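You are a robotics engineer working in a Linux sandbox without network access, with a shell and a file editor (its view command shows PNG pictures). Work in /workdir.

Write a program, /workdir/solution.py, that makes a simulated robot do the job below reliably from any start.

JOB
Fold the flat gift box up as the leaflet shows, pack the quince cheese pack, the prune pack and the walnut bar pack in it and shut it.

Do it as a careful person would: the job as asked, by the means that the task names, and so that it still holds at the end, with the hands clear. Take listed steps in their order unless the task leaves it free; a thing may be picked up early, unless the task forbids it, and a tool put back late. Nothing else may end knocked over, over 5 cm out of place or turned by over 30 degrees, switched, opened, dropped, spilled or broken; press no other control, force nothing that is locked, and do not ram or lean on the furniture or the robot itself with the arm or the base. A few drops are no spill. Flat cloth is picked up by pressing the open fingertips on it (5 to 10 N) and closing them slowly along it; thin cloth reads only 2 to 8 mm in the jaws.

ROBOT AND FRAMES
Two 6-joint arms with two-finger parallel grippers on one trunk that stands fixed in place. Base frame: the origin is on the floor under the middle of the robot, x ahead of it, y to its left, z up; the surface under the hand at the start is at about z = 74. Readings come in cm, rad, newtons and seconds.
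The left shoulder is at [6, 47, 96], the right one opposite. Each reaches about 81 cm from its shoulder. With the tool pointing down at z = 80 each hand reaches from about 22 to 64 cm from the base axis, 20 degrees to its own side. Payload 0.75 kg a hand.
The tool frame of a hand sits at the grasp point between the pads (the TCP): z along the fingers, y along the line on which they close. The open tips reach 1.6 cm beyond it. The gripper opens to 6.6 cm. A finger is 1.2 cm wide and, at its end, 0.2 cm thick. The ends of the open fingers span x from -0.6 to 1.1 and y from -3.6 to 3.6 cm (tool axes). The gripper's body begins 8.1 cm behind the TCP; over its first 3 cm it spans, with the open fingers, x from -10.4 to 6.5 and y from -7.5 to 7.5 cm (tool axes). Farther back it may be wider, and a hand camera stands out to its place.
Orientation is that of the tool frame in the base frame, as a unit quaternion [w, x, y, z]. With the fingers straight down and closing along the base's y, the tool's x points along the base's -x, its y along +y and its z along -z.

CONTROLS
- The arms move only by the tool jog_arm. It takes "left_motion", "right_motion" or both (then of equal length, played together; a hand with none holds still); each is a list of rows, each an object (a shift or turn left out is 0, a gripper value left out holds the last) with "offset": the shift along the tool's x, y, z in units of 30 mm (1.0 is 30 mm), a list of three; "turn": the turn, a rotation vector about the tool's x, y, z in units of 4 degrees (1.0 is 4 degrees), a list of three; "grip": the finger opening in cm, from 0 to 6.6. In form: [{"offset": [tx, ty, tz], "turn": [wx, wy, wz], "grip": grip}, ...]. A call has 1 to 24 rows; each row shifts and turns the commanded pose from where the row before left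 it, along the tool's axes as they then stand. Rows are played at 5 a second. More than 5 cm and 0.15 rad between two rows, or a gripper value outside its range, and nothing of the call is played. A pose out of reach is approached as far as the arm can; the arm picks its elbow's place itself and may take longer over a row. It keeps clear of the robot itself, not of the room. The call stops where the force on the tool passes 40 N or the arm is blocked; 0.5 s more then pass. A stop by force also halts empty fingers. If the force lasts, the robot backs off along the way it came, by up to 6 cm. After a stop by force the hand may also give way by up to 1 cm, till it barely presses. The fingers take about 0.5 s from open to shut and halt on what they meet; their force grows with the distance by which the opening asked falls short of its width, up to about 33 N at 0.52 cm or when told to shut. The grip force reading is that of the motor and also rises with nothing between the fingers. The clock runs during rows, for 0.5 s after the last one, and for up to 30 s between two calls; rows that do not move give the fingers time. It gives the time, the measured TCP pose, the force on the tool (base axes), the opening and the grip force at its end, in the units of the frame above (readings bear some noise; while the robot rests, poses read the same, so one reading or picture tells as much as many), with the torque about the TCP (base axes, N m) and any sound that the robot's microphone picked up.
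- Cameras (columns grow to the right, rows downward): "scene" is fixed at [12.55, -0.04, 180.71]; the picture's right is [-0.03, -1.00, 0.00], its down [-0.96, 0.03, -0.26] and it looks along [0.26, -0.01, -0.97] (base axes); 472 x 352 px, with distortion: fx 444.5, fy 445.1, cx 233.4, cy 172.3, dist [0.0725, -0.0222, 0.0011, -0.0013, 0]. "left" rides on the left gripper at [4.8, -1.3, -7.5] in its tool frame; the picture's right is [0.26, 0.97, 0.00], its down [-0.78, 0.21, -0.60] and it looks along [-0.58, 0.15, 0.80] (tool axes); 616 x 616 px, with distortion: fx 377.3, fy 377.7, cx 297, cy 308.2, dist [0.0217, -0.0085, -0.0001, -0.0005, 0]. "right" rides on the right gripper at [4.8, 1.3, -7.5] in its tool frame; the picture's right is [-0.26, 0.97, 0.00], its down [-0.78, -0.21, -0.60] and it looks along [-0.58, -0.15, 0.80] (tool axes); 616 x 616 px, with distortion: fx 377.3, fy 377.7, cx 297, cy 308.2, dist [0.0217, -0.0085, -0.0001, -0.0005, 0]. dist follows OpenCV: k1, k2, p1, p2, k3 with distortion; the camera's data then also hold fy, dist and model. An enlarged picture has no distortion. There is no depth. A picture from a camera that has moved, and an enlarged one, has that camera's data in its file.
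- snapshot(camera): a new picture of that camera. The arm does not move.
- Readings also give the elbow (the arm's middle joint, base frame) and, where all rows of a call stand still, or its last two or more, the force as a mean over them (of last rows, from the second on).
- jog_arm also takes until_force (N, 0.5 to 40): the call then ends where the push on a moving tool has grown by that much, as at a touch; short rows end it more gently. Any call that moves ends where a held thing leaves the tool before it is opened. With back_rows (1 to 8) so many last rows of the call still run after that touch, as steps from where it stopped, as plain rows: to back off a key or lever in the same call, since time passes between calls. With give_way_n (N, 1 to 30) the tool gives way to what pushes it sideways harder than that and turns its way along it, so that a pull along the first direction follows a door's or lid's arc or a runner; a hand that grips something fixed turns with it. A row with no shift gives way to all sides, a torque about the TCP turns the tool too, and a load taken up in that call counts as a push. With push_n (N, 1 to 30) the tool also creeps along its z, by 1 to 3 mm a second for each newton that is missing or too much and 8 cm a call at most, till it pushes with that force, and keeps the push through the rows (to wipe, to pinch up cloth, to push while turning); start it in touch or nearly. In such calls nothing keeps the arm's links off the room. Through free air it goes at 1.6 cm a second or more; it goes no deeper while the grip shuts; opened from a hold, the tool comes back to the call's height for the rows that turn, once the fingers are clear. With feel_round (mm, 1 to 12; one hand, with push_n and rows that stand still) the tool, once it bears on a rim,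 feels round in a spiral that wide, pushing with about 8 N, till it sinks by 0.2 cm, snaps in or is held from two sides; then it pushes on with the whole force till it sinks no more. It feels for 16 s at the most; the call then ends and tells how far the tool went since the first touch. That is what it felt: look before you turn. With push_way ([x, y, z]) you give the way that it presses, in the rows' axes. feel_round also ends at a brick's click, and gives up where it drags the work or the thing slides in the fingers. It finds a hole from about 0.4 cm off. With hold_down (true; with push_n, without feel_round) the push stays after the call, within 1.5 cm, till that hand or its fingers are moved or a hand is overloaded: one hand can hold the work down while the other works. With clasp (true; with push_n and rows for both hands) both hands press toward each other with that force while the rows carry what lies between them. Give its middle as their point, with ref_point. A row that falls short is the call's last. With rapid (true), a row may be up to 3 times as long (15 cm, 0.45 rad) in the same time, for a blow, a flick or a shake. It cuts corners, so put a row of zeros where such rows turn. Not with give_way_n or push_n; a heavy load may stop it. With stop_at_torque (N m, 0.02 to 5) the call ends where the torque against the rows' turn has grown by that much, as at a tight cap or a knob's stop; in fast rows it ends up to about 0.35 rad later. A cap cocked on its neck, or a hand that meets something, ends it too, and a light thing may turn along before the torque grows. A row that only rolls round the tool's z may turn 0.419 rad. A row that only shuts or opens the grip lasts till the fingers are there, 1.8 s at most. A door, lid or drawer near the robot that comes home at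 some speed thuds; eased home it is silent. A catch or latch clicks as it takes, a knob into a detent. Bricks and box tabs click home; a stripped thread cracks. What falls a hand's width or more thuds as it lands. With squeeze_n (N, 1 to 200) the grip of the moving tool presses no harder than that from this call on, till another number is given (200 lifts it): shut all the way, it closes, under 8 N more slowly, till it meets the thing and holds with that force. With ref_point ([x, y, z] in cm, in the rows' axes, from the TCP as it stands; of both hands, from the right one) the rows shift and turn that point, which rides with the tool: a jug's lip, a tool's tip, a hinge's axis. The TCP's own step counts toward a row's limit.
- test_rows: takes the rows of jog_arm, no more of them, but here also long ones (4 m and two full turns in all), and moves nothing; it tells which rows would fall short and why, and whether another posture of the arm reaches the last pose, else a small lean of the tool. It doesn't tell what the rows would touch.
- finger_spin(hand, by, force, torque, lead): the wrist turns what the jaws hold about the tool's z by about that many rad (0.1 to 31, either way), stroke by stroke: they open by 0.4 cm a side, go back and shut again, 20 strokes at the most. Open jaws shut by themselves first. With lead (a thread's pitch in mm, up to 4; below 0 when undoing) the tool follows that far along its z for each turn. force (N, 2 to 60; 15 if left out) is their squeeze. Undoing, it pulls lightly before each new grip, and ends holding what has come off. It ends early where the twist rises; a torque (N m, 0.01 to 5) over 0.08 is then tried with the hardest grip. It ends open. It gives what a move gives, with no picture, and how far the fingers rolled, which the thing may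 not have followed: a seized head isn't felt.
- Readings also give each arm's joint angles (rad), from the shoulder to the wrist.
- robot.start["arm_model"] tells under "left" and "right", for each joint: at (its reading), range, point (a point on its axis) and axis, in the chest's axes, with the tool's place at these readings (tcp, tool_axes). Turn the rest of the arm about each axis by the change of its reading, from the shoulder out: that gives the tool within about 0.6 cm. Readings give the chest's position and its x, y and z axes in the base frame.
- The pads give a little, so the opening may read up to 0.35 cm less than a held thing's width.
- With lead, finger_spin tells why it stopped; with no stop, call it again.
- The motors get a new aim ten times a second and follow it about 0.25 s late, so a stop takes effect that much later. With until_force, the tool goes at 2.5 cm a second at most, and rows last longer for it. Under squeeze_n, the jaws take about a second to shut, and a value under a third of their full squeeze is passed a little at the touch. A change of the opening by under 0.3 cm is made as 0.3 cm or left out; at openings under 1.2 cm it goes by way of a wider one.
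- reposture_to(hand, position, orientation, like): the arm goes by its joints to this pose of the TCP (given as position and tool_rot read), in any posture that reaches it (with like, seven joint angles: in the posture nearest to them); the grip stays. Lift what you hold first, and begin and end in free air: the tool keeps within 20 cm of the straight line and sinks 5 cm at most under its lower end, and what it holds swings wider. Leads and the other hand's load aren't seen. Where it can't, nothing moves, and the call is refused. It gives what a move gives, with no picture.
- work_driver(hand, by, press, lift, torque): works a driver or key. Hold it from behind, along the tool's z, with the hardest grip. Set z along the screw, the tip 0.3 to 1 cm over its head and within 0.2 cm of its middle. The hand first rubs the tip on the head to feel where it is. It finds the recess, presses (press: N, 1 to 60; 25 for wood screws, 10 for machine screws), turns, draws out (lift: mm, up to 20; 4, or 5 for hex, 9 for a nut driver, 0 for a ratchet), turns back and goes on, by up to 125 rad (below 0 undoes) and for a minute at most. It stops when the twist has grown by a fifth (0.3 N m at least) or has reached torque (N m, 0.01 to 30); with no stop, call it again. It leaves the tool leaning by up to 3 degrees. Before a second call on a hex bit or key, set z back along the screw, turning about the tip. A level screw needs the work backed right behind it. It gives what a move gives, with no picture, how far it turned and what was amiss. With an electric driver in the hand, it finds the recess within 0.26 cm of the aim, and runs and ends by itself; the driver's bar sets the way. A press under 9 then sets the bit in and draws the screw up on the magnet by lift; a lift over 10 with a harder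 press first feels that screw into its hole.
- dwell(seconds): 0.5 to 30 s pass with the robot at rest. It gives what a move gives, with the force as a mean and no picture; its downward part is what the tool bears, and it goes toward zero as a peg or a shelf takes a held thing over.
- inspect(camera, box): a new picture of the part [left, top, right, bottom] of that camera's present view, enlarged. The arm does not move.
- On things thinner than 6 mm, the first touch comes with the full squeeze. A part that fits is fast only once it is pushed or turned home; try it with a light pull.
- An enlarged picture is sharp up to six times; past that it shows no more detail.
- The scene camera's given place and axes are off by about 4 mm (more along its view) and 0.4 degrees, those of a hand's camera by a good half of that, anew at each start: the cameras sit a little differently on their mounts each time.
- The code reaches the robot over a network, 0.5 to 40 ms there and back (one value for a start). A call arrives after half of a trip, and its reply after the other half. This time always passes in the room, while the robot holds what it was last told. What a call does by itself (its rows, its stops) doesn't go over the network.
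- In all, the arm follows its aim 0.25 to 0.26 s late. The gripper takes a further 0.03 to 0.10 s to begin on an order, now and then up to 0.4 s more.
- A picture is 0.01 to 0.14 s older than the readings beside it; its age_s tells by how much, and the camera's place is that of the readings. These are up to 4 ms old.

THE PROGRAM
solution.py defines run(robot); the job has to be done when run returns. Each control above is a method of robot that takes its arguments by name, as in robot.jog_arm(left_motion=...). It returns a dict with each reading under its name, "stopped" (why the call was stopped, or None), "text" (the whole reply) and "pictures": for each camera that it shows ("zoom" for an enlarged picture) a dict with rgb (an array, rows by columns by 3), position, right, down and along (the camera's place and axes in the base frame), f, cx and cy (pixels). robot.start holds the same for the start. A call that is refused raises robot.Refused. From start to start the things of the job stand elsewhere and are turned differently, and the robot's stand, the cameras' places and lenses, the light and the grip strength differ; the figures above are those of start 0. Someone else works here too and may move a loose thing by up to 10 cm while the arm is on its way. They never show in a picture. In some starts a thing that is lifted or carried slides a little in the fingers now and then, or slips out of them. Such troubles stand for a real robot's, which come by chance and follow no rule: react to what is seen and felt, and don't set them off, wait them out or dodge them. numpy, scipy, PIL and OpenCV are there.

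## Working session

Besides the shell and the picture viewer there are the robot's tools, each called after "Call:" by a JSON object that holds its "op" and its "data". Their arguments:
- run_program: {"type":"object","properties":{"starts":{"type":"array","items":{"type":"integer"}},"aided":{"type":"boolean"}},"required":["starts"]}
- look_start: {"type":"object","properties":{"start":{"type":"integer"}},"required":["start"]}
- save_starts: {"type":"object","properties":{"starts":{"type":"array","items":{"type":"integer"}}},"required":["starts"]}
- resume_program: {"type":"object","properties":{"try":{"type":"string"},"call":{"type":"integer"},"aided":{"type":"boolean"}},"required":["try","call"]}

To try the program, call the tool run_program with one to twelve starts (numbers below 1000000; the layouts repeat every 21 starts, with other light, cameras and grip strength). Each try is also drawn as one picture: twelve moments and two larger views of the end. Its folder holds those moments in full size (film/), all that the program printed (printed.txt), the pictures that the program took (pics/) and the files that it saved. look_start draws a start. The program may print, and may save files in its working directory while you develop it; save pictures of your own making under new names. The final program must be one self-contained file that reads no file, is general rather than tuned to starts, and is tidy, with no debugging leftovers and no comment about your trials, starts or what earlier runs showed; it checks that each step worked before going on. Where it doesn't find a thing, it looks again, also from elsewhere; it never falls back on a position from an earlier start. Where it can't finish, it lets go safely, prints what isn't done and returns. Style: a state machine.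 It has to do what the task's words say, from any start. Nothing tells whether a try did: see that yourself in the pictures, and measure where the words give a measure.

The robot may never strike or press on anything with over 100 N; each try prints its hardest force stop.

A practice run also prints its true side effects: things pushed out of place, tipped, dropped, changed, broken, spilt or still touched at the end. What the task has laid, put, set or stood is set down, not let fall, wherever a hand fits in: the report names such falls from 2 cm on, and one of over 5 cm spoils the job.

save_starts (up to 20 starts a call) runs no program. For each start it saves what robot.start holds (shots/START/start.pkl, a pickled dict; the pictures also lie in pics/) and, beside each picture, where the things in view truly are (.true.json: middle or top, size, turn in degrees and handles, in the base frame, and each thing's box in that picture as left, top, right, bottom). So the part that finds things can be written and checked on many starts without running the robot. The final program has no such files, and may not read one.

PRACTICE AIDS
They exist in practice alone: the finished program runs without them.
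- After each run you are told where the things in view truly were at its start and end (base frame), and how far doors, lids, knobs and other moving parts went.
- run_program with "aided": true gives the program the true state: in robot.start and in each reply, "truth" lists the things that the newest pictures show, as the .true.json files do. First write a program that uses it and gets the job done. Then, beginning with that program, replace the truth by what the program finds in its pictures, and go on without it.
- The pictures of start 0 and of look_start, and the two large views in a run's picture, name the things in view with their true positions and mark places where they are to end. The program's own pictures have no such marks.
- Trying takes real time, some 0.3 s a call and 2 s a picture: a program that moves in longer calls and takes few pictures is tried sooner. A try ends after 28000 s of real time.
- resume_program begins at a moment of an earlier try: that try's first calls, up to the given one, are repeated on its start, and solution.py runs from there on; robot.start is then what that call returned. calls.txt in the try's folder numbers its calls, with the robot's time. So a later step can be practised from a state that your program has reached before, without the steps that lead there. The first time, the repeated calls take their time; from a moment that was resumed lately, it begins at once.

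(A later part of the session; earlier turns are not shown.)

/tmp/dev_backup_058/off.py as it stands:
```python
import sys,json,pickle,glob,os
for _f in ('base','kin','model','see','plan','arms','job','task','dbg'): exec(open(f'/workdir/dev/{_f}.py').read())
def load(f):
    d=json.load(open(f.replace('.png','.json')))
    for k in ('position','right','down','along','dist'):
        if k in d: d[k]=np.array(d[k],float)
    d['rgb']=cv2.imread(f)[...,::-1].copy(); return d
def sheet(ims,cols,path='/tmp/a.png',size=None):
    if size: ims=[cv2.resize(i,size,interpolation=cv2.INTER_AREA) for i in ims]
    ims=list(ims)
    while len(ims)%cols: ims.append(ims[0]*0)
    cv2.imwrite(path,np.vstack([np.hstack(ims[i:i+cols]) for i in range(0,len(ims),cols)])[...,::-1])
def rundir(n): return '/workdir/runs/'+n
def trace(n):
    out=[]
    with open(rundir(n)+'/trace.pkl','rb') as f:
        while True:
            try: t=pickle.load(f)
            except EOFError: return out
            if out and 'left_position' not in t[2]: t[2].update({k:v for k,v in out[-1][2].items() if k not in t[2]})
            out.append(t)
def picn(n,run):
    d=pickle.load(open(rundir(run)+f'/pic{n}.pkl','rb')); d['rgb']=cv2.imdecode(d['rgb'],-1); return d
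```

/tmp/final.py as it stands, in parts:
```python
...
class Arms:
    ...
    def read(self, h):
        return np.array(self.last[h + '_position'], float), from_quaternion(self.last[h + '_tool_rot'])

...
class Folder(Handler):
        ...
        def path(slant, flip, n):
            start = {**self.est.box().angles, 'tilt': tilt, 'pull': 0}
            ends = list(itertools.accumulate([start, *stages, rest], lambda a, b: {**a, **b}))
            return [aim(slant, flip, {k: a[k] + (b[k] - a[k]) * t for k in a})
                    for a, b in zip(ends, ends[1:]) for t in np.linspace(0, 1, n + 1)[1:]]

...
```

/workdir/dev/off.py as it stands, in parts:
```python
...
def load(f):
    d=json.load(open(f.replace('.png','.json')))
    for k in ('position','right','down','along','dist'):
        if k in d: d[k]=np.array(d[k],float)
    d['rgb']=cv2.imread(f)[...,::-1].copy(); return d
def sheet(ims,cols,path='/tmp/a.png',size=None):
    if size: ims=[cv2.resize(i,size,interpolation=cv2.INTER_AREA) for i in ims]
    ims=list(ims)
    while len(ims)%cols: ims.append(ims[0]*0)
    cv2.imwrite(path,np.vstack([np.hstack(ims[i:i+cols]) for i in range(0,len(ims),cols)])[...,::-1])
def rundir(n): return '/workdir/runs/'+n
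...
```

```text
truly, at the end (base frame, cm): flat gift box middle [39.0, -3.0, 74.1], turned -7.0 degrees; quince cheese pack middle [50.9, -29.9, 75.1], turned 108.0 degrees; flat gift box inside top [39.0, -2.8, 74.3], turned -7.0 degrees; prune pack middle [42.2, -33.1, 75.1], turned -62.0 degrees; walnut bar pack middle [32.3, -28.2, 75.0], turned 159.0 degrees; flat gift box lid flap middle [42.7, 27.8, 81.9], turned to 69.6 degrees (shut 90.0, open 0.0); flat gift box left lid wing middle [32.7, 20.3, 79.5], turned to 65.6 degrees (shut 90.0, open 0.0); flat gift box wall top middle [37.9, -11.8, 79.3], turned to 83.2 degrees (shut 90.0, open 0.0); flat gift box front wall middle [37.9, -12.1, 76.7], turned to 89.5 degrees (shut 90.0, open 0.0); flat gift box inner wall middle [38.0, -11.4, 76.8], turned to 95.9 degrees (shut 90.0, open 0.0); flat gift box lid middle [41.6, 19.3, 77.6], turned to -1.5 degrees (shut 90.0, open 0.0)
truly, parts that move: flat gift box inner wall turns from 90 (shut) to 0 (open) degrees: 0 at the start, -4.9 to 110.2 on the way, 95.9 at the end; flat gift box wall top turns from 90 (shut) to 0 (open) degrees: -0 at the start, -2.2 to 97.2 on the way, 83.2 at the end; flat gift box right front ear turns from 90 (shut) to 0 (open) degrees: -0 at the start, -27.9 to 151.4 on the way, 89.6 at the end; flat gift box front wall turns from 90 (shut) to 0 (open) degrees: -0 at the start, -1.5 to 90.4 on the way, 89.5 at the end; flat gift box left front ear turns from 90 (shut) to 0 (open) degrees: -0 at the start, -13 to 149.5 on the way, 89.6 at the end; flat gift box left side turns from 90 (shut) to 0 (open) degrees: 0 at the start, 0 to 140.9 on the way, 89 at the end; flat gift box left back ear turns from 90 (shut) to 0 (open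) degrees: 0 at the start, -13 to 156.1 on the way, 91.9 at the end; flat gift box right side turns from 90 (shut) to 0 (open) degrees: 0 at the start, 0 to 146.9 on the way, 89 at the end
Not done: the step "flap_in" and all after it, since the card is not between the fingers.

start 81: the program ran to its end; ended at 1080 s after 493 calls; force stops 0; side effects: none; picture: runs/062_start81/film.png
truly, at the start (base frame, cm): flat gift box middle [36.9, 8.2, 74.1], turned 2.0 degrees; quince cheese pack middle [35.8, -31.6, 75.1], turned -73.0 degrees; flat gift box inside top [36.9, 8.4, 74.3], turned 2.0 degrees; prune pack middle [28.4, -18.6, 75.1], turned -156.0 degrees; walnut bar pack middle [44.8, -29.8, 75.0], turned -92.0 degrees; flat gift box left side middle [25.7, 7.8, 74.1], turned to 0.0 degrees (shut 90.0, open 0.0); flat gift box left front ear middle [26.1, -3.9, 74.1], turned to -0.0 degrees (shut 90.0, open 0.0); flat gift box front wall middle [37.3, -3.5, 74.1], turned to -0.0 degrees (shut 90.0, open 0.0); flat gift box wall top middle [37.4, -6.4, 74.1], turned to -0.0 degrees (shut 90.0, open 0.0); flat gift box left back ear middle [25.3, 19.5, 74.1], turned to 0.0 degrees (shut 90.0, open 0.0); flat gift box inner wall middle [37.5, -9.2, 74.1], turned to 0.0 degrees (shut 90.0, open 0.0); flat gift box back wall middle [36.5, 19.9, 74.1], turned to -0.0 degrees (shut 90.0, open 0.0); flat gift box right side middle [48.1, 8.6, 74.1], turned to 0.0 degrees (shut 90.0, open 0.0); flat gift box right front ear middle [48.5, -3.2, 74.1], turned to -0.0 degrees (shut 90.0, open 0.0); flat gift box right back ear middle [47.7, 20.2, 74.1], turned to 0.0 degrees (shut 90.0, open 0.0); flat gift box left lid wing middle [25.9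, 31.1, 74.1], turned to 0.0 degrees (shut 90.0, open 0.0)
truly, at the end (base frame, cm): flat gift box middle [36.3, -5.1, 74.1], turned -4.0 degrees; flat gift box wall top middle [35.7, -13.9, 79.3], turned to 88.6 degrees (shut 90.0, open 0.0); flat gift box front wall middle [35.6, -14.2, 76.7], turned to 89.4 degrees (shut 90.0, open 0.0); flat gift box inner wall middle [35.7, -13.5, 76.8], turned to 90.6 degrees (shut 90.0, open 0.0); flat gift box lid flap middle [35.7, -13.1, 76.7], turned to 85.9 degrees (shut 90.0, open 0.0)
truly, parts that move: flat gift box left side turns from 90 (shut) to 0 (open) degrees: 0 at the start, 0 to 146.9 on the way, 89.6 at the end; flat gift box left front ear turns from 90 (shut) to 0 (open) degrees: -0 at the start, -28.4 to 151.3 on the way, 89.6 at the end; flat gift box front wall turns from 90 (shut) to 0 (open) degrees: -0 at the start, -1.7 to 90.5 on the way, 89.4 at the end; flat gift box wall top turns from 90 (shut) to 0 (open) degrees: -0 at the start, -3.4 to 97.2 on the way, 88.6 at the end; flat gift box left back ear turns from 90 (shut) to 0 (open) degrees: 0 at the start, -28.3 to 157 on the way, 90.6 at the end; flat gift box inner wall turns from 90 (shut) to 0 (open) degrees: 0 at the start, -7.7 to 110.3 on the way, 90.6 at the end; flat gift box back wall turns from 90 (shut) to 0 (open) degrees: -0 at the start, -2.1 to 90.6 on the way, 87.7 at the end; flat gift box right side turns from 90 (shut) to 0 (open) degrees: 0 at the start, 0 to 147.2 on the way, 89.6 at the end
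The box is folded, packed and shut.

start 82: the program ran to its end; ended at 1156 s after 553 calls; force stops 0; side effects: none; picture: runs/062_start82/film.png
truly, at the start (base frame, cm): flat gift box middle [33.7, 0.7, 74.1], turned -8.0 degrees; quince cheese pack middle [36.8, -26.0, 75.1], turned 161.0 degrees; flat gift box inside top [33.7, 0.9, 74.3], turned -8.0 degrees; prune pack middle [25.8, -24.1, 75.1], turned 44.0 degrees; walnut bar pack middle [55.1, -28.4, 75.0], turned -42.0 degrees; flat gift box left side middle [22.6, 2.2, 74.1], turned to 0.0 degrees (shut 90.0, open 0.0); flat gift box front wall middle [32.1, -10.9, 74.1], turned to -0.0 degrees (shut 90.0, open 0.0); flat gift box left front ear middle [21.0, -9.4, 74.1], turned to -0.0 degrees (shut 90.0, open 0.0); flat gift box back wall middle [35.3, 12.3, 74.1], turned to -0.0 degrees (shut 90.0, open 0.0); flat gift box left back ear middle [24.2, 13.8, 74.1], turned to 0.0 degrees (shut 90.0, open 0.0); flat gift box wall top middle [31.7, -13.8, 74.1], turned to -0.0 degrees (shut 90.0, open 0.0); flat gift box right side middle [44.8, -0.8, 74.1], turned to 0.0 degrees (shut 90.0, open 0.0); flat gift box inner wall middle [31.3, -16.6, 74.1], turned to 0.0 degrees (shut 90.0, open 0.0); flat gift box right front ear middle [43.2, -12.4, 74.1], turned to -0.0 degrees (shut 90.0, open 0.0); flat gift box right back ear middle [46.3, 10.8, 74.1], turned to 0.0 degrees (shut 90.0, open 0.0); flat gift box lid middle [36.8, 23.4, 74.1], turned to 0.0 degrees (shut 90.0, open 0.0)
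truly, at the end (base frame, cm): flat gift box middle [36.6, -7.0, 74.1], turned -1.0 degrees; flat gift box wall top middle [36.4, -15.8, 79.3], turned to 88.4 degrees (shut 90.0, open 0.0); flat gift box front wall middle [36.4, -16.1, 76.7], turned to 89.4 degrees (shut 90.0, open 0.0); flat gift box inner wall middle [36.4, -15.4, 76.8], turned to 90.8 degrees (shut 90.0, open 0.0); flat gift box lid flap middle [36.4, -15.0, 76.8], turned to 87.6 degrees (shut 90.0, open 0.0)
truly, parts that move: flat gift box left side turns from 90 (shut) to 0 (open) degrees: 0 at the start, 0 to 147.3 on the way, 89.4 at the end; flat gift box front wall turns from 90 (shut) to 0 (open) degrees: -0 at the start, -0.7 to 90.5 on the way, 89.4 at the end; flat gift box left front ear turns from 90 (shut) to 0 (open) degrees: -0 at the start, -29.8 to 151.1 on the way, 89.6 at the end; flat gift box back wall turns from 90 (shut) to 0 (open) degrees: -0 at the start, -2.2 to 90.5 on the way, 88.6 at the end; flat gift box left back ear turns from 90 (shut) to 0 (open) degrees: 0 at the start, -29.8 to 155.1 on the way, 92 at the end; flat gift box wall top turns from 90 (shut) to 0 (open) degrees: -0 at the start, -0.3 to 97.3 on the way, 88.4 at the end; flat gift box right side turns from 90 (shut) to 0 (open) degrees: 0 at the start, 0 to 147.1 on the way, 89.4 at the end; flat gift box inner wall turns from 90 (shut) to 0 (open) degrees: 0 at the start, -7.9 to 110.3 on the way, 90.8 at the end
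The box is folded, packed and shut.

start 83: the program ran to its end; ended at 1258 s after 618 calls; force stops 3, the hardest at 40 N; side effects: none; picture: runs/062_start83/film.png
truly, at the start (base frame, cm): flat gift box middle [40.3, 4.9, 74.1], turned -25.0 degrees; quince cheese pack middle [48.0, -30.5, 75.1], turned 119.0 degrees; flat gift box inside top [40.4, 5.1, 74.3], turned -25.0 degrees; prune pack middle [27.6, -31.6, 75.1], turned -82.0 degrees; walnut bar pack middle [38.8, -40.8, 75.0], turned 23.0 degrees; flat gift box left front ear middle [25.2, -1.1, 74.1], turned to -0.0 degrees (shut 90.0, open 0.0); flat gift box front wall middle [35.4, -5.7, 74.1], turned to -0.0 degrees (shut 90.0, open 0.0); flat gift box wall top middle [34.2, -8.3, 74.1], turned to -0.0 degrees (shut 90.0, open 0.0); flat gift box inner wall middle [33.0, -10.9, 74.1], turned to 0.0 degrees (shut 90.0, open 0.0); flat gift box left side middle [30.1, 9.6, 74.1], turned to 0.0 degrees (shut 90.0, open 0.0); flat gift box right front ear middle [45.6, -10.4, 74.1], turned to -0.0 degrees (shut 90.0, open 0.0); flat gift box right side middle [50.5, 0.3, 74.1], turned to 0.0 degrees (shut 90.0, open 0.0); flat gift box left back ear middle [35.0, 20.2, 74.1], turned to 0.0 degrees (shut 90.0, open 0.0); flat gift box back wall middle [45.2, 15.6, 74.1], turned to -0.0 degrees (shut 90.0, open 0.0); flat gift box right back ear middle [55.4, 10.9, 74.1], turned to 0.0 degrees (shut 90.0, open 0.0); flat gift box left lid wing middle [40.7, 30.3, 74.1], turned to 0.0 degrees (shut 90.0, open 0.0)
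truly, at the end (base frame, cm): flat gift box middle [37.1, -6.3, 74.1], turned 1.0 degrees; flat gift box inside top [37.1, -6.1, 74.3], turned 1.0 degrees; flat gift box wall top middle [37.3, -15.2, 79.3], turned to 85.1 degrees (shut 90.0, open 0.0); flat gift box front wall middle [37.3, -15.5, 76.7], turned to 89.5 degrees (shut 90.0, open 0.0); flat gift box inner wall middle [37.3, -14.8, 76.8], turned to 94.1 degrees (shut 90.0, open 0.0); flat gift box lid flap middle [37.3, -14.4, 76.8], turned to 86.8 degrees (shut 90.0, open 0.0); flat gift box lid middle [37.1, -5.7, 79.1], turned to 93.1 degrees (shut 90.0, open 0.0); flat gift box left side middle [28.5, -6.5, 76.7], turned to 89.4 degrees (shut 90.0, open 0.0); flat gift box left lid wing middle [28.9, -6.1, 77.1], turned to 90.5 degrees (shut 90.0, open 0.0)
truly, parts that move: flat gift box left front ear turns from 90 (shut) to 0 (open) degrees: -0 at the start, -39.1 to 150.7 on the way, 89.6 at the end; flat gift box front wall turns from 90 (shut) to 0 (open) degrees: -0 at the start, -1.4 to 90.4 on the way, 89.5 at the end; flat gift box wall top turns from 90 (shut) to 0 (open) degrees: -0 at the start, -0.3 to 91.4 on the way, 85.1 at the end; flat gift box inner wall turns from 90 (shut) to 0 (open) degrees: 0 at the start, -7.8 to 107.4 on the way, 94.1 at the end; flat gift box left side turns from 90 (shut) to 0 (open) degrees: 0 at the start, 0 to 149.4 on the way, 89.4 at the end; flat gift box right front ear turns from 90 (shut) to 0 (open) degrees: -0 at the start, -27.9 to 150.7 on the way, 89.6 at the end; flat gift box right side turns from 90 (shut) to 0 (open) degrees: 0 at the start, 0 to 146.5 on the way, 89.4 at the end; flat gift box left back ear turns from 90 (shut)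 to 0 (open) degrees: 0 at the start, -39 to 157.2 on the way, 90.3 at the end
The box is folded, packed and shut.

start 84: the program ran to its end; ended at 1089 s after 524 calls; force stops 0; side effects: none; picture: runs/062_start84/film.png
truly, at the start (base frame, cm): flat gift box middle [38.2, 10.6, 74.1], turned 9.0 degrees; quince cheese pack middle [41.9, -20.7, 75.1], turned -172.0 degrees; flat gift box inside top [38.2, 10.8, 74.3], turned 9.0 degrees; prune pack middle [57.0, -29.3, 75.1], turned -85.0 degrees; walnut bar pack middle [33.6, -25.4, 75.0], turned -78.0 degrees; flat gift box left side middle [27.2, 8.9, 74.1], turned to 0.0 degrees (shut 90.0, open 0.0); flat gift box left front ear middle [29.0, -2.8, 74.1], turned to -0.0 degrees (shut 90.0, open 0.0); flat gift box left back ear middle [25.4, 20.4, 74.1], turned to 0.0 degrees (shut 90.0, open 0.0); flat gift box front wall middle [40.1, -1.0, 74.1], turned to -0.0 degrees (shut 90.0, open 0.0); flat gift box wall top middle [40.5, -3.8, 74.1], turned to -0.0 degrees (shut 90.0, open 0.0); flat gift box back wall middle [36.4, 22.2, 74.1], turned to -0.0 degrees (shut 90.0, open 0.0); flat gift box inner wall middle [41.0, -6.6, 74.1], turned to 0.0 degrees (shut 90.0, open 0.0); flat gift box right side middle [49.3, 12.4, 74.1], turned to 0.0 degrees (shut 90.0, open 0.0); flat gift box right front ear middle [51.1, 0.7, 74.1], turned to -0.0 degrees (shut 90.0, open 0.0); flat gift box left lid wing middle [24.5, 32.0, 74.1], turned to 0.0 degrees (shut 90.0, open 0.0); flat gift box right back ear middle [47.5, 23.9, 74.1], turned to 0.0 degrees (shut 90.0, open 0.0)
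truly, at the end (base frame, cm): flat gift box middle [37.8, -6.2, 74.1], turned 0.0 degrees; flat gift box wall top middle [37.9, -15.0, 79.3], turned to 89.1 degrees (shut 90.0, open 0.0); flat gift box front wall middle [37.9, -15.3, 76.7], turned to 89.4 degrees (shut 90.0, open 0.0); flat gift box inner wall middle [37.9, -14.6, 76.7], turned to 90.1 degrees (shut 90.0, open 0.0); flat gift box lid flap middle [37.9, -14.2, 76.8], turned to 86.2 degrees (shut 90.0, open 0.0); flat gift box lid middle [37.8, -5.4, 79.1], turned to 93.5 degrees (shut 90.0, open 0.0); flat gift box left side middle [29.2, -6.2, 76.7], turned to 89.4 degrees (shut 90.0, open 0.0); flat gift box left lid wing middle [29.6, -5.8, 77.1], turned to 89.4 degrees (shut 90.0, open 0.0)
truly, parts that move: flat gift box left side turns from 90 (shut) to 0 (open) degrees: 0 at the start, 0 to 146.4 on the way, 89.4 at the end; flat gift box left front ear turns from 90 (shut) to 0 (open) degrees: -0 at the start, -27.9 to 150.2 on the way, 89.6 at the end; flat gift box left back ear turns from 90 (shut) to 0 (open) degrees: 0 at the start, -27.9 to 155.6 on the way, 89.5 at the end; flat gift box front wall turns from 90 (shut) to 0 (open) degrees: -0 at the start, -0.9 to 90.4 on the way, 89.4 at the end; flat gift box wall top turns from 90 (shut) to 0 (open) degrees: -0 at the start, -1.3 to 97 on the way, 89.1 at the end; flat gift box back wall turns from 90 (shut) to 0 (open) degrees: -0 at the start, -2.1 to 90.5 on the way, 87.6 at the end; flat gift box inner wall turns from 90 (shut) to 0 (open) degrees: 0 at the start, -9.1 to 109.3 on the way, 90.1 at the end; flat gift box right side turns from 90 (shut) to 0 (open) degrees: 0 at the start, 0 to 145.5 on the way, 89.4 at the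 end
The box is folded, packed and shut.

start 85: the program ran to its end; ended at 1151 s after 578 calls; force stops 0; side effects: none; picture: runs/062_start85/film.png
truly, at the start (base frame, cm): flat gift box middle [32.6, 11.4, 74.1], turned -22.0 degrees; quince cheese pack middle [25.2, -10.7, 75.1], turned -13.0 degrees; flat gift box inside top [32.7, 11.5, 74.3], turned -22.0 degrees; prune pack middle [47.1, -12.9, 75.1], turned -25.0 degrees; walnut bar pack middle [43.2, -27.1, 75.0], turned 34.0 degrees; flat gift box right side middle [43.0, 7.1, 74.1], turned to 0.0 degrees (shut 90.0, open 0.0); flat gift box front wall middle [28.2, 0.5, 74.1], turned to -0.0 degrees (shut 90.0, open 0.0); flat gift box right front ear middle [38.5, -3.8, 74.1], turned to -0.0 degrees (shut 90.0, open 0.0); flat gift box wall top middle [27.1, -2.2, 74.1], turned to -0.0 degrees (shut 90.0, open 0.0); flat gift box inner wall middle [26.0, -4.8, 74.1], turned to 0.0 degrees (shut 90.0, open 0.0); flat gift box left side middle [22.3, 15.6, 74.1], turned to 0.0 degrees (shut 90.0, open 0.0); flat gift box back wall middle [37.1, 22.2, 74.1], turned to -0.0 degrees (shut 90.0, open 0.0); flat gift box left front ear middle [17.8, 4.8, 74.1], turned to -0.0 degrees (shut 90.0, open 0.0); flat gift box right back ear middle [47.4, 17.9, 74.1], turned to 0.0 degrees (shut 90.0, open 0.0); flat gift box left back ear middle [26.7, 26.4, 74.1], turned to 0.0 degrees (shut 90.0, open 0.0); box leaflet middle [67.2, 12.2, 87.3], turned -83.0 degrees
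truly, at the end (base frame, cm): flat gift box middle [36.0, -6.7, 74.1], turned 5.0 degrees; flat gift box wall top middle [36.8, -15.5, 79.3], turned to 88.8 degrees (shut 90.0, open 0.0); flat gift box front wall middle [36.8, -15.8, 76.7], turned to 89.4 degrees (shut 90.0, open 0.0); flat gift box inner wall middle [36.8, -15.1, 76.8], turned to 90.4 degrees (shut 90.0, open 0.0); flat gift box lid flap middle [36.7, -14.7, 76.8], turned to 87.1 degrees (shut 90.0, open 0.0); flat gift box left side middle [27.4, -7.4, 76.7], turned to 89.6 degrees (shut 90.0, open 0.0); flat gift box left lid wing middle [27.9, -7.0, 77.1], turned to 90.5 degrees (shut 90.0, open 0.0); flat gift box lid middle [36.0, -6.0, 79.1], turned to 92.8 degrees (shut 90.0, open 0.0)
truly, parts that move: flat gift box right side turns from 90 (shut) to 0 (open) degrees: 0 at the start, 0 to 146.8 on the way, 89.4 at the end; flat gift box front wall turns from 90 (shut) to 0 (open) degrees: -0 at the start, -0.8 to 90.4 on the way, 89.4 at the end; flat gift box right front ear turns from 90 (shut) to 0 (open) degrees: -0 at the start, -27.9 to 151 on the way, 89.6 at the end; flat gift box wall top turns from 90 (shut) to 0 (open) degrees: -0 at the start, -2.3 to 97.2 on the way, 88.8 at the end; flat gift box inner wall turns from 90 (shut) to 0 (open) degrees: 0 at the start, -7.4 to 109.6 on the way, 90.4 at the end; flat gift box left side turns from 90 (shut) to 0 (open) degrees: 0 at the start, 0 to 149.4 on the way, 89.6 at the end; flat gift box back wall turns from 90 (shut) to 0 (open) degrees: -0 at the start, -2.1 to 90.6 on the way, 88.3 at the end; flat gift box left front ear turns from 90 (shut) to 0 (open) degrees: -0 at the start, -39 to 150.7 on the way, 89.6 at the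 end
The box is folded, packed and shut.
```

```bash
cd /workdir && cp solution.py dev/old/final2.py && ls runs/062_start80 && ls runs/062_start80/pics | tail -24 | tr '\n' ' ' && tail -40 runs/062_start80/calls.txt | cut -c1-120 | head -12; cat dev/replay.py
```

```text
calls.txt
film
film.png
pics
printed.txt
solution.py
460_zoom.json 460_zoom.png 462_right.json 462_right.png 469_left.json 469_left.png 470_zoom.json 470_zoom.png 480_zoom.json 480_zoom.png 482_right.json 482_right.png 487_left.json 487_left.png 488_zoom.json 488_zoom.png 499_zoom.json 499_zoom.png 501_right.json 501_right.png 506_left.json 506_left.png 507_zoom.json 507_zoom.png 425 893.4 s jog_arm
426 895.1 s jog_arm
427 900.2 s jog_arm
428 904.0 s jog_arm
429 904.7 s reposture_to
430 905.4 s reposture_to
431 905.4 s inspect
432 910.6 s jog_arm
433 910.6 s snapshot
434 912.3 s jog_arm
435 913.0 s jog_arm
436 914.1 s jog_arm
"""replay.py SRC RUNDIR OUT: runs a program against the recorded replies of a run, and saves the calls it makes."""
import sys,pickle,json,os,re,time,numpy as np,cv2
src,rd,out=sys.argv[1:4]; rd='/workdir/runs/'+rd
T=[]
with open(rd+'/trace.pkl','rb') as f:
    while True:
        try: T.append(pickle.load(f))
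        except EOFError: break
def load(f):
    d=json.load(open(f.replace('.png','.json')))
    d['rgb']=cv2.imread(f)[...,::-1].copy(); return d
class End(BaseException): pass
class Robot:
    class Refused(Exception): pass
    def __init__(s):
        s.n=0; s.calls=[]; s.start=dict(T[0][2],pictures={'scene':load(rd+'/pics/000_scene.png')})
    def __getattr__(s,control):
        def call(**a):
            s.n+=1; json.dumps(a); s.calls.append((control,a))
            if s.n>=len(T) or T[s.n][4]!=control: print('diverged at',s.n,control,T[s.n][4] if s.n<len(T) else None); raise End
            r=dict(T[s.n][2])
            if control in('snapshot','inspect'):
                d=pickle.load(open(rd+f'/pic{s.n}.pkl','rb')); d['rgb']=cv2.imdecode(d['rgb'],-1); d.pop('est'); d.pop('cam')
                r['pictures']={a['camera'] if control=='snapshot' else 'zoom':d}
            return r
        return call
hit=set()
if os.environ.get('COV'):
    M=sys.monitoring; M.use_tool_id(1,'c')
    def line(code,n):
        if code.co_filename==src: hit.add(n)
        return M.DISABLE
    M.register_callback(1,M.events.LINE,line); M.set_events(1,M.events.LINE)
g={}; exec(compile(open(src).read(),src,'exec'),g); R=Robot(); t=time.time()
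try: g['run'](R)
except End: pass
print(rd.split('/')[-1],os.path.basename(src),R.n,'of',len(T)-1,'calls %.0fs'%(time.time()-t)); pickle.dump(R.calls,open(out,'wb'))
pickle.dump(hit,open(out+'.cov','wb'))
```

```bash
cd /workdir/dev && cat > /tmp/v.py <<'E'
from off import *
ims=[]
for run,k in (('062_start71',4),('062_start80',4),('062_start79',4)):
    fs=sorted(glob.glob(rundir(run)+'/pics/*.png'),key=lambda f:int(os.path.basename(f).split('_')[0]))
    fs=fs[-k:] if '79' not in run else [f for f in fs if 'left' in f][-3:]+fs[-1:]
    print([os.path.basename(f) for f in fs])
    ims+=[cv2.resize(cv2.imread(f)[...,::-1],(440,400)) for f in fs]
sheet(ims,4)
E
python3 -c "exec(open('/tmp/v.py').read())"
```

```text
['572_right.png', '577_left.png', '578_zoom.png', '590_zoom.png']
['499_zoom.png', '501_right.png', '506_left.png', '507_zoom.png']
['295_left.png', '317_left.png', '319_left.png', '319_left.png']
```

View /tmp/a.png

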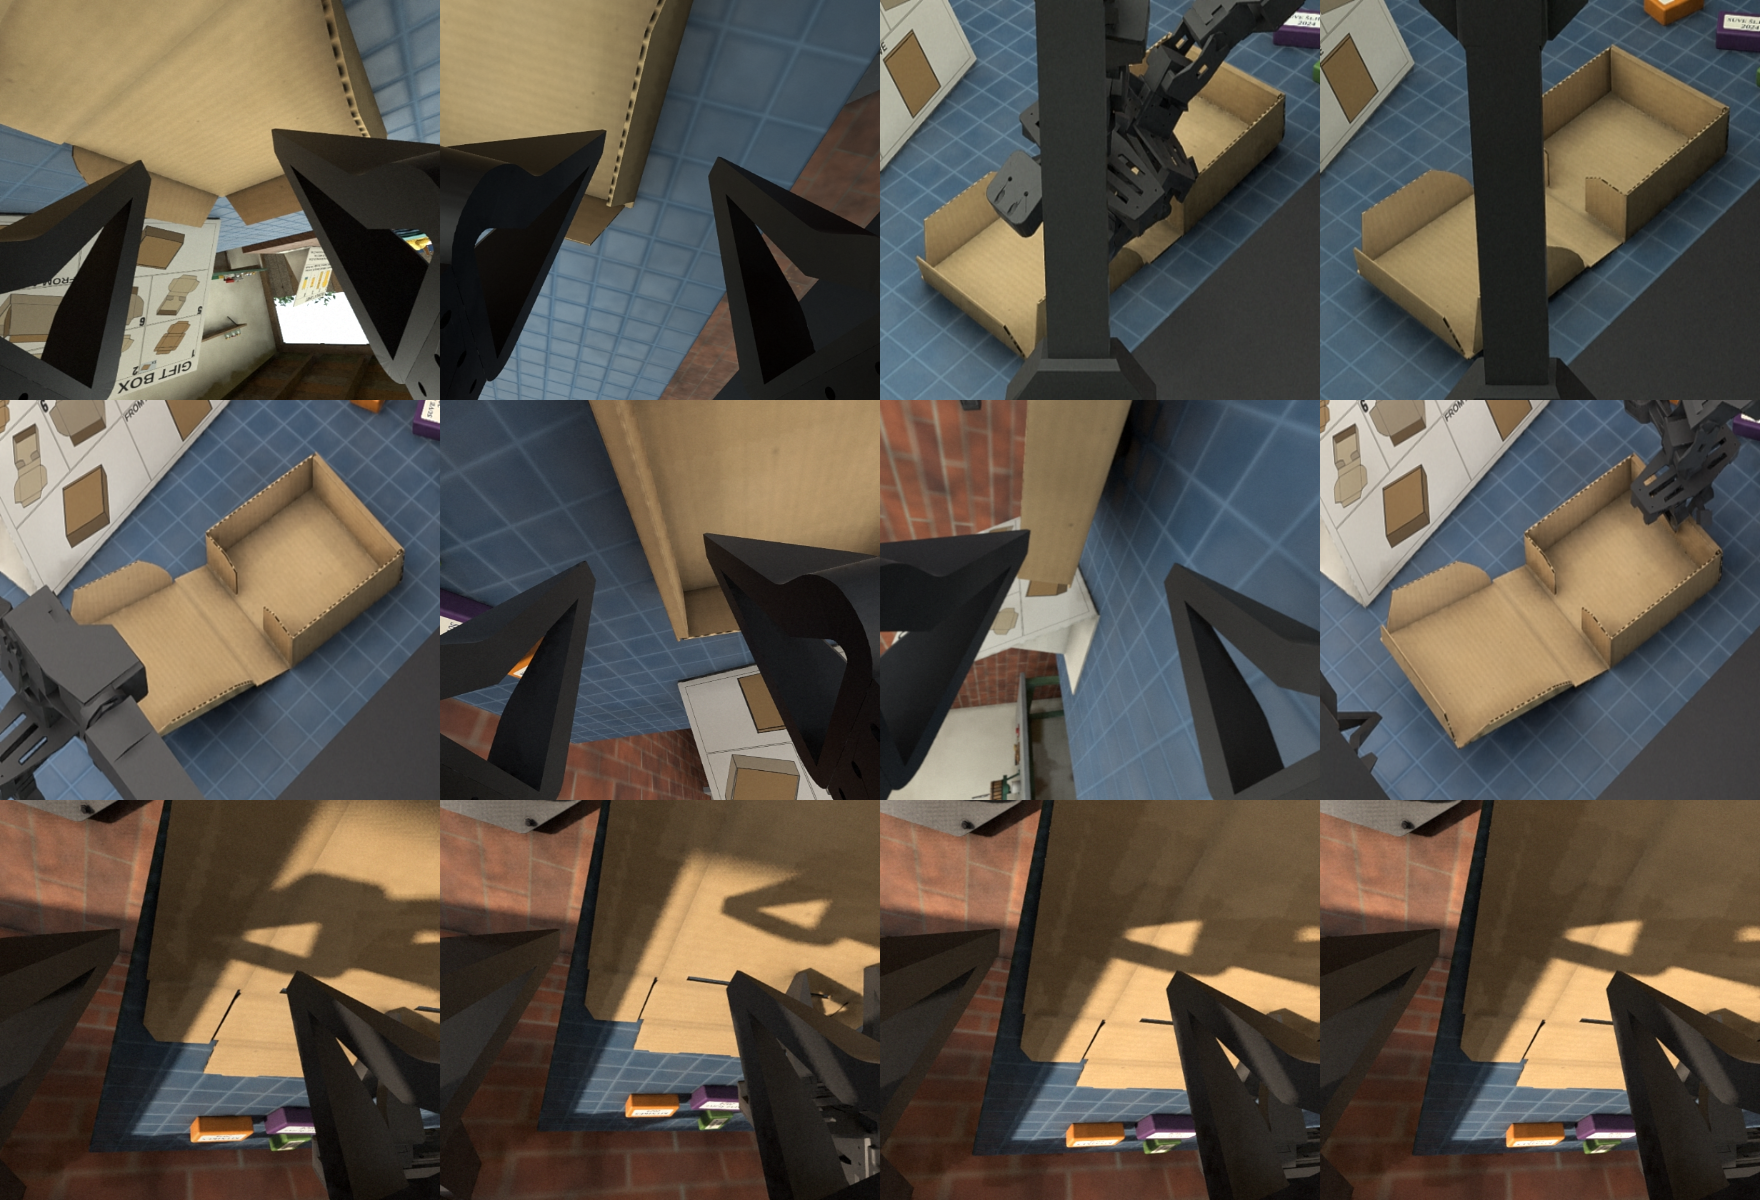

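```bash
cd /workdir/dev && cat arms.py | sed -n 1,200p; grep -n "def silhouette" -A22 plan.py kin.py model.py | cut -d- -f3- | head -40
```

```text
# ---------------------------------------------------------------- moving the arms

STIFF = np.array([80.0, 165.0, 130.0, 22.0, 35.0, 18.0])
SLACK = np.array([0.006, 0.012, 0.006, 0.006, 0.003, 0.007])
SAG = np.array([0, 0.042, 0.031, 0.03, 0.06, 0])
DOWN = tool(-UP, Y)


class Setback(Exception):
    """A step did not go as planned."""


def between(a, way, step=2.5, turn=5.5):
    """Aims in short steps from a through the way, each leg straight for its point `at`."""
    aims = []
    for b in way:
        w, start, end = logR(a.R.T @ b.R), a.p + a.R @ b.at, b.p + b.R @ b.at
        n = math.ceil(max(1, np.linalg.norm(end - start) / step, math.degrees(np.linalg.norm(w)) / turn,
                          np.linalg.norm(b.force - a.force) / 6) - 1e-6)
        for t in np.arange(1, n + 1) / n:
            R = a.R @ rotv(w * t)
            grip = b.grip if None in (a.grip, b.grip) else a.grip + (b.grip - a.grip) * t
            aims.append(Aim(start + (end - start) * t - R @ b.at, R, grip, a.force + (b.force - a.force) * t, b.at))
        a = b
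    return aims


def raised(h, a, height):
    """The posture of an aim lifted to this height, drawn toward the shoulder as far as reach demands."""
    q, inward = ik(h, a.p, a.R), unit((MIRROR[h] @ SHOULDER - a.p) * [1, 1, 0])
    for d in range(0, 20, 2):
        up = ik(h, a.p + UP * max(0, height - a.p[2]) + inward * d, a.R, q)
        if up is not None and ease(up) > 0.5:
            return up
    return q


class Arms:
    """Moves the soft arms to true poses: allows for their sag, friction and reading errors, and for wanted forces."""

    def __init__(self, robot):
        self.robot, self.last = robot, robot.start
        self.est, self.room, self.clicks, self.carrying = Estimate(), Room(), 0, False
        self.sent, self.aim, self.q, self.slack = {}, {}, {}, {}
        self.rests = {h: (33, 36 * SIDE[h], 102) for h in HANDS}
        self.bias = {h: np.zeros(6) for h in HANDS}
        for h in HANDS:
            self.adopt(h)

    def call(self, control, **args):
        try:
            reply = getattr(self.robot, control)(**args)
        except self.robot.Refused as refusal:
            for h in HANDS:
                self.adopt(h, keep_command=True)
            raise Setback(str(refusal)) from None
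        if 'left_position' in reply:
            self.last = reply
        self.clicks += str(reply.get('heard')).count('click')
        return reply

    def read(self, h):
        return np.array(self.last[h + '_position'], float), from_quaternion(self.last[h + '_tool_rot'])

    def read_joints(self, h):
        q = np.delete(np.array(self.last[h + '_joint angles'], float), 2)
        exact = ik(h, *self.read(h), q)
        return q if exact is None else exact

    def opening(self, h):
        return self.last[h + '_gripper_width']

    def posture(self, h):
        return self.read_joints(h) + self.est.x[OFFSET[h]]

    def pose(self, h):
        return fk(h, self.posture(h))

    def balls(self, h):
        return arm_balls(h, self.posture(h), self.opening(h))

    def miss(self, h):
        """How far a hand's working point is from its aim."""
        (p, R), a = self.pose(h), self.aim[h]
        return p - a.p + (R - a.R) @ a.at

    def home(self, h):
        return Aim(self.rests[h], DOWN, 6.6)

    def adopt(self, h, keep_command=False):
        """Goes on from where a hand has got to."""
        self.q[h], self.aim[h], self.slack[h] = self.posture(h), Aim(*self.pose(h)), np.zeros(6)
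        if not keep_command:
            self.sent[h] = self.read(h)

    def reposture(self, h):
        """Takes an arm to its rest by its joints."""
        a = self.home(h)
        self.call('reposture_to', hand=h, position=a.p.tolist(), orientation=to_quaternion(a.R))
        self.adopt(h)
        self.sent[h] = a.p, a.R

    def dwell(self, seconds):
        self.call('dwell', seconds=seconds)

    def command(self, h, a):
        """The pose to be sent so that the hand comes to the aim."""
        q = ik(h, a.p, a.R, self.q[h])
        if q is None or (q < LIMITS[:, 0]).any() or (q > LIMITS[:, 1]).any():
            raise Setback('a pose is out of reach')
        self.bias[h] *= math.exp(-np.abs(q - self.q[h]).max() / 0.6)
        self.slack[h] = np.clip(self.slack[h] + 3 * (q - self.q[h]), -SLACK, SLACK)
        self.q[h] = q
        _, _, axes, joints = fk(h, q, True)
        torque = np.cross(axes, a.p + a.R @ a.at - joints) @ a.force / 100
        sag = SAG * (np.cross(axes, a.p - a.R[:, 2] * 10 - joints) @ [0, 0, -0.01])
        return fk(h, q - self.est.x[OFFSET[h]] + self.slack[h] + self.bias[h] - sag + torque / STIFF)

    def rows_for(self, aims):
        """Each hand's rows through its aims, the poses that they command, and the aim that each row serves."""
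        rows, poses, serves = {h: [] for h in aims}, {h: [self.sent[h]] for h in aims}, []
        for i in range(max(map(len, aims.values()))):
            steps = {}
            for h, way in aims.items():
                a = way[min(i, len(way) - 1)]
                (p, R), (p2, R2) = poses[h][-1], self.command(h, a)
                steps[h] = p, R, p2 - p, logR(R.T @ R2), a.grip
            n = max(math.ceil(max(np.linalg.norm(d) / 4.5, np.linalg.norm(w) / 0.14, 1)) for _, _, d, w, _ in steps.values())
            serves += [i] * n
            for h, (p, R, d, w, grip) in steps.items():
                for j in range(1, n + 1):
                    row = {'offset': (poses[h][-1][1].T @ d / n / 3).tolist(), 'turn': (np.degrees(w) / n / 4).tolist()}
                    rows[h].append(row if grip is None else dict(row, grip=float(grip)))
                    poses[h].append((p + d * j / n, R @ rotv(w * j / n)))
        return rows, poses, serves

    def play(self, aims, **options):
        """Sends the hands through their lists of aims; where only card slips from the fingers, they go on."""
        rows, poses, serves = self.rows_for(aims)
        self.aim.update({h: way[-1] for h, way in aims.items()})
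        for k in range(0, len(serves), 24):
            reply = self.call('jog_arm', **{h + '_motion': rows[h][k:k + 24] for h in aims}, **options)
            why = reply['stopped'] or ' '.join(line for line in reply['text'].splitlines() if 'out of reach' in line)
            row = re.search(r'row (\d+)', why)
            played = min(k + (int(row[1]) if row else 24), len(serves))
            self.sent.update({h: poses[h][played] for h in aims})
            if not why:
                continue
            rest = {h: aims[h][min(serves[played - 1], len(aims[h]) - 1):] if h in aims else [self.aim[h]] for h in HANDS}
            for h in HANDS:
                self.adopt(h, keep_command=not reply['stopped'] and h + ' hand' not in why)
            if 'left the tool' not in why or self.carrying:
                raise Setback(why)
            self.play(rest, **options)
            return

    def go(self, ways, step=2.5, turn=5.5, **options):
        """Moves the hands in straight lines through their aims."""
        self.play({h: between(self.aim[h], way, step, turn) for h, way in ways.items()}, **options)

    def settle(self, h, tolerance=0.15):
        """Corrects what the hand still misses of its aim, in free air."""
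        for _ in range(2):
            if np.linalg.norm(self.miss(h)) < tolerance:
                return
            d = self.q[h] - self.posture(h)
            self.bias[h] += 0.6 * d
            self.slack[h] = np.clip(self.slack[h] + d * (np.abs(d) > 0.0015), -SLACK, SLACK)
            self.play({h: [self.aim[h]]})

    def route(self, h, stops, grip):
        """Aims along straight lines in joint space through these postures."""
        aims, a = [], self.q[h]
        for b in stops:
            n = int(np.max(np.abs(b - a) / [0.055, 0.055, 0.07, 0.12, 0.12, 0.135])) + 1
            aims += [Aim(*fk(h, a + (b - a) * (i + 1) / n), grip) for i in range(n)]
            a = b
        return aims

    def crowding(self, h, aims, grip):
        """By how much a route has less room than is wanted, which is less near its ends."""
        other, box, q, rooms = self.balls(OTHER[h]), self.est.box(), self.q[h], []
        for a in aims:
            q = ik(h, a.p, a.R, q)
            balls = arm_balls(h, q, grip)
            height = balls[:FINGERS, 2].min() - TABLE
            rooms.append(min(2.0, self.room.gap(balls), gap(balls, other), box_gap(balls, box), height - 3))
        k = np.arange(len(rooms))
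        wanted = np.minimum(2.0, np.minimum(rooms[0] + 0.3 * k, rooms[-1] + 0.3 * k[::-1]))
        return max(0, np.max(wanted - rooms) - 0.3)

    def travel(self, h, goal):
        """Takes a hand through free air to an aim, by the first of several ways that has room, or else by the best."""
        end = ik(h, goal.p, goal.R)
        if end is None:
            raise Setback('a pose is out of reach')
        here, home, ways = Aim(*fk(h, self.q[h])), ik(h, self.home(h).p, DOWN), [[end]]
        for height in (86, 92, 100):
            a, b = raised(h, here, height), raised(h, goal, height)
            ways += [[a, end], [b, end], [a, b, end], [a, np.r_[home[:5], a[5]], np.r_[home[:5], b[5]], b, end]]
plan.py:74:def silhouette(h, q, grip):
    """Balls that cover the whole arm."""
    shoulder, elbow = fk(h, q, True)[3][1:3]
    return np.vstack([arm_balls(h, q, grip)] + [[*(shoulder + t * (elbow - shoulder)), 4.5] for t in np.linspace(0, 1, 7)])


def gap(a, b):
    return np.min(np.linalg.norm(a[:, None, :3] - b[None, :, :3], axis=2) - a[:, None, 3] - b[None, :, 3])


def plate_gap(balls):
    """How far the balls stay from the plate that carries the arms."""
    out = np.maximum(balls[..., 0:3:2] - [PLATE_EDGE, PLATE_Z[1]], 0)
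    out[..., 1] += np.maximum(PLATE_Z[0] - balls[..., 2], 0)
    return np.min(np.linalg.norm(out, axis=-1) - balls[..., 3], -1)


def box_gap(balls, box):
    """How far the balls stay from the panels, each taken as the rectangle round it."""
    Rs, ts = box.frames()
    local = np.einsum('pbi,pij->pbj', balls[None, :, :3] - ts[:, None], Rs)
    out = np.maximum(np.maximum(PANEL_LOW[:, None] - local, local - PANEL_HIGH[:, None]), 0)
    return np.min(np.linalg.norm(out, axis=2) - balls[:, 3])
```

```bash
cd /workdir && python3 - <<'E'
import glob,json,numpy as np
seen={}
for f in sorted(glob.glob('runs/0[5-6]*/pics/000_scene.json')):
    s=int(f.split('start')[1].split('/')[0]); d=json.load(open(f)); seen[s]=np.round(d['position']).astype(int).tolist()
print(len(seen),' '.join(f'{s}:{v[0]},{v[1]},{v[2]}' for s,v in sorted(seen.items())))
E
```

```text
69 0:13,0,181 2:2,-25,179 3:24,20,175 6:20,23,177 9:23,15,179 12:17,38,177 13:4,-1,178 14:10,-12,184 15:7,-15,177 16:10,82,147 17:-1,-15,214 19:10,104,157 21:9,-14,178 23:-7,-8,179 24:0,14,206 27:8,3,213 30:26,-25,176 33:4,-14,179 34:0,-7,213 35:17,-8,186 36:3,-3,178 37:3,105,174 38:7,-10,180 40:7,-3,175 41:16,1,185 42:7,-13,177 43:3,-14,175 44:3,11,181 45:23,19,175 46:0,-11,219 47:-15,-20,208 48:27,13,180 49:5,-31,209 50:8,-3,220 51:27,14,180 52:-3,-14,211 53:13,21,184 54:2,-2,180 55:18,21,183 56:-13,-22,212 57:5,-16,176 58:6,34,214 59:7,-1,182 60:6,-4,176 61:6,-4,211 62:0,-20,215 63:7,3,216 64:8,7,180 65:10,14,182 66:35,69,149 67:11,-6,186 68:4,-8,179 69:8,-6,175 70:13,6,180 71:-37,90,158 72:8,-9,212 73:2,-25,210 74:17,21,185 75:-2,-5,178 76:20,22,183 77:3,-15,182 78:7,-17,177 79:27,46,179 80:-43,84,223 81:-3,-7,210 82:-7,-8,205 83:14,-10,184 84:1,5,215 85:11,5,180
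```

```bash
cd /workdir/dev && sed -n 1,73p plan.py; sed -n '/^class Room/,$p' plan.py | head -90; grep -n "LIMITS =" -A2 kin.py
```

```text
# ---------------------------------------------------------------- room for the hands

HANDS = ('left', 'right')
OTHER = {'left': 'right', 'right': 'left'}
SIDE = {'left': 1, 'right': -1}
TIP = 1.6
PLATE_EDGE, PLATE_Z = 17.3, (84.0, 88.0)
HAND_BALLS = np.array([[0, -5.4, -9, 2.9], [0, -1.8, -9, 2.9], [0, 1.8, -9, 2.9], [0, 5.4, -9, 2.9], [5, 0, -8.3, 2.0],
                       [-8.3, 0, -11.3, 2.9], [-4, 0, -11.5, 2.2], [0, 0, -13, 3.0], [0, 0, -17, 3.3], [0, 0, -20, 3.7]])
FINGER_BALLS = np.array([[0, 0.25, 0.9, 0.6], [0, 0.55, -0.8, 1.15], [0, 1.0, -3.0, 1.8], [0, 1.5, -5.6, 2.4]])
FINGERS = 2 * len(FINGER_BALLS)
RADII = np.r_[FINGER_BALLS[:, 3], FINGER_BALLS[:, 3], HAND_BALLS[:, 3], 4.2, 4.2, [3.6] * 5]
PANEL_LOW = np.array([[*np.min(outline, 0), -CARD / 2] for outline in OUTLINES])
PANEL_HIGH = np.array([[*np.max(outline, 0), CARD / 2] for outline in OUTLINES])
STAY = np.eye(3)[None], np.zeros((1, 3))


class Aim:
    """A pose of the TCP, the opening, and the force that the point `at` (tool axes) is to exert there."""

    def __init__(self, p, R, grip=None, force=(0, 0, 0), at=(0, 0, TIP)):
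        self.p, self.R, self.grip = np.array(p, float), R, grip
        self.force, self.at, self.folds = np.array(force, float), np.array(at, float), {}

    def moved(self, shift, grip=None, force=(0, 0, 0)):
        return Aim(self.p + shift, self.R, self.grip if grip is None else grip, force, self.at)

    def backed(self, distance):
        return self.moved(-self.R[:, 2] * distance)

    def amid(self, folds):
        """Notes how the box is folded by the time of this aim; None if the box moves along with the hand."""
        self.folds = folds
        return self


def leaning(toward, angle):
    """The direction of fingers whose hand leans toward a level direction."""
    c, s = polar(angle)
    return -c * UP - s * unit(toward)


def finger_edges(grip, sides):
    """Points along the long edges of the tapering fingers, in tool axes."""
    u = np.arange(0, 6.5, 0.1)
    return np.vstack([np.column_stack([a * (0.6 + 0.3 * u), s * (grip / 2 + t * (0.2 + 0.4 * u)), TIP - u])
                      for s in sides for a in (1, -1) for t in (0, 1)])


def hand_balls(grip):
    """Balls (x, y, z, radius) that cover the fingers and then the hand, in tool axes."""
    finger = FINGER_BALLS + [0, grip / 2, 0, 0]
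    return np.vstack([finger, finger * [1, -1, 1, 1], HAND_BALLS])


def shanks(balls):
    """Of a hand's balls, those of the fingers without their tips."""
    return np.delete(balls[:FINGERS], [0, FINGERS // 2], 0)


def placed_balls(p, R, elbow, local):
    """The balls of the hand and then of the forearm, for one pose or an array of them."""
    wrist = (p - R[..., 2] * WRIST)[..., None, :]
    forearm = wrist + np.linspace(0.15, 1, 7)[:, None] * (elbow[..., None, :] - wrist)
    centres = np.concatenate([p[..., None, :] + local[..., :3] @ R.swapaxes(-1, -2), forearm], -2)
    return np.concatenate([centres, np.broadcast_to(RADII[:, None], (*centres.shape[:-1], 1))], -1)


def arm_balls(h, q, grip):
    p, R, _, joints = fk(h, q, True)
    return placed_balls(p, R, joints[2], hand_balls(grip))


class Room:
    """What stands round the work: the robot's own plate, the table and the leaflet."""

    def __init__(self):
        self.top, self.near_edge, self.foot, self.least_y = None, PLATE_EDGE, None, 2.0

    def from_leaflet(self, P):
        """How far points lie along the leaflet's foot, and how far behind it."""
        a, b = self.foot
        along = unit(b - a)
        return (P[..., :2] - a) @ along, (P[..., :2] - a) @ [along[1], -along[0]]

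    def leaflet_gap(self, balls):
        if self.foot is None:
            return np.inf
        (along, behind), height = self.from_leaflet(balls), balls[..., 2] - TABLE
        front = height * math.sin(LEAFLET_LEAN) - behind * math.cos(LEAFLET_LEAN)
        return np.min(np.max([front, -along, along - LEAFLET[0], height - LEAFLET[1]], 0) - balls[..., 3], -1)

    def gap(self, balls):
        """How far an arm's balls stay from everything; the fingers may touch the table."""
        table = np.min(balls[..., FINGERS:, 2] - balls[..., FINGERS:, 3], -1) - TABLE
        return np.minimum(np.minimum(plate_gap(balls) + 0.3, table), self.leaflet_gap(balls) - 0.3)

    def standing(self, corners):
        """How well a box with these corners stands: clear of the leaflet and the robot, with its base on the table."""
        points = np.concatenate([corners, 0 * corners[..., :1]], -1)
        inland = corners[..., :4, 0].min(-1) - self.near_edge
        return np.minimum(np.minimum(self.leaflet_gap(points), plate_gap(points)), inland + 2.5)

    def on_table(self, points):
        i, j = np.clip(np.round((points[:, :2] - MAP_LOW) / CELL).astype(int), 0, np.array(MAP_SHAPE) - 1).T
        return self.top[i, j].all()

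    def open_top(self):
        """The cells of the table's map that the leaflet cannot hide."""
        return self.top & (self.from_leaflet(map_points(TABLE))[1] < -1.5).reshape(MAP_SHAPE)

    def places(self):
        """Places (x, y, yaw) to which the box may be slid."""
        xs, ys = np.arange(30.0, 46), np.arange(self.least_y, 11, 2.0)
        return np.array(list(itertools.product(xs, ys, np.radians(range(-10, 11, 5)))))


def ease(q):
    """How far postures are from the ends of the arm's reach and of its joints, weighed like centimetres."""
    stretch = np.sqrt(UPPER ** 2 + FORE ** 2 + 2 * UPPER * FORE * np.cos(q[..., 2] - UPPER_BEND))
    joints = np.minimum(q - LIMITS[:, 0], LIMITS[:, 1] - q).min(-1)
    return np.min([59.6 - stretch, 12 * (joints - 0.08), 10 * (q[..., 4] - 0.25)], 0)


def moved_by(moves, points):
    """These points after each of the moves, which are a turn and a shift."""
    return np.asarray(points) @ moves[0].swapaxes(1, 2) + moves[1][:, None]


def swept(h, aims, room, box=None, moves=STAY):
    """The least room that a hand has at these aims after each move of the work, and the balls that it fills after the first."""
    P, R = moved_by(moves, [a.p for a in aims]), moves[0][:, None] @ np.array([a.R for a in aims])
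    q, elbows, beyond = postures(h, P, R)
    balls = placed_balls(P, R, elbows, np.array([hand_balls(6.6 if a.grip is None else a.grip) for a in aims]))
    least = np.minimum(ease(np.unwrap(q, axis=1)) - 3 * beyond, room.gap(balls)).min(1)
    for a, filled in zip(aims, balls[0]):
        if box is not None and a.folds is not None:
            least = np.minimum(least, box_gap(filled[FINGERS:], box.bent(a.folds)) + 1.2)
    return least, np.vstack(balls[0])
4:LIMITS = np.array([[-3.054, 3.054], [-1.815, 1.2217], [0.035, 3.106], [-3.054, 3.054], [-1.832, 2.199], [-3.054, 3.054]])
5-SHOULDER = np.array([6.0, -47.0, 96.0])
6-MIRROR = {'left': np.diag([1.0, -1.0, 1.0]), 'right': np.eye(3)}
```

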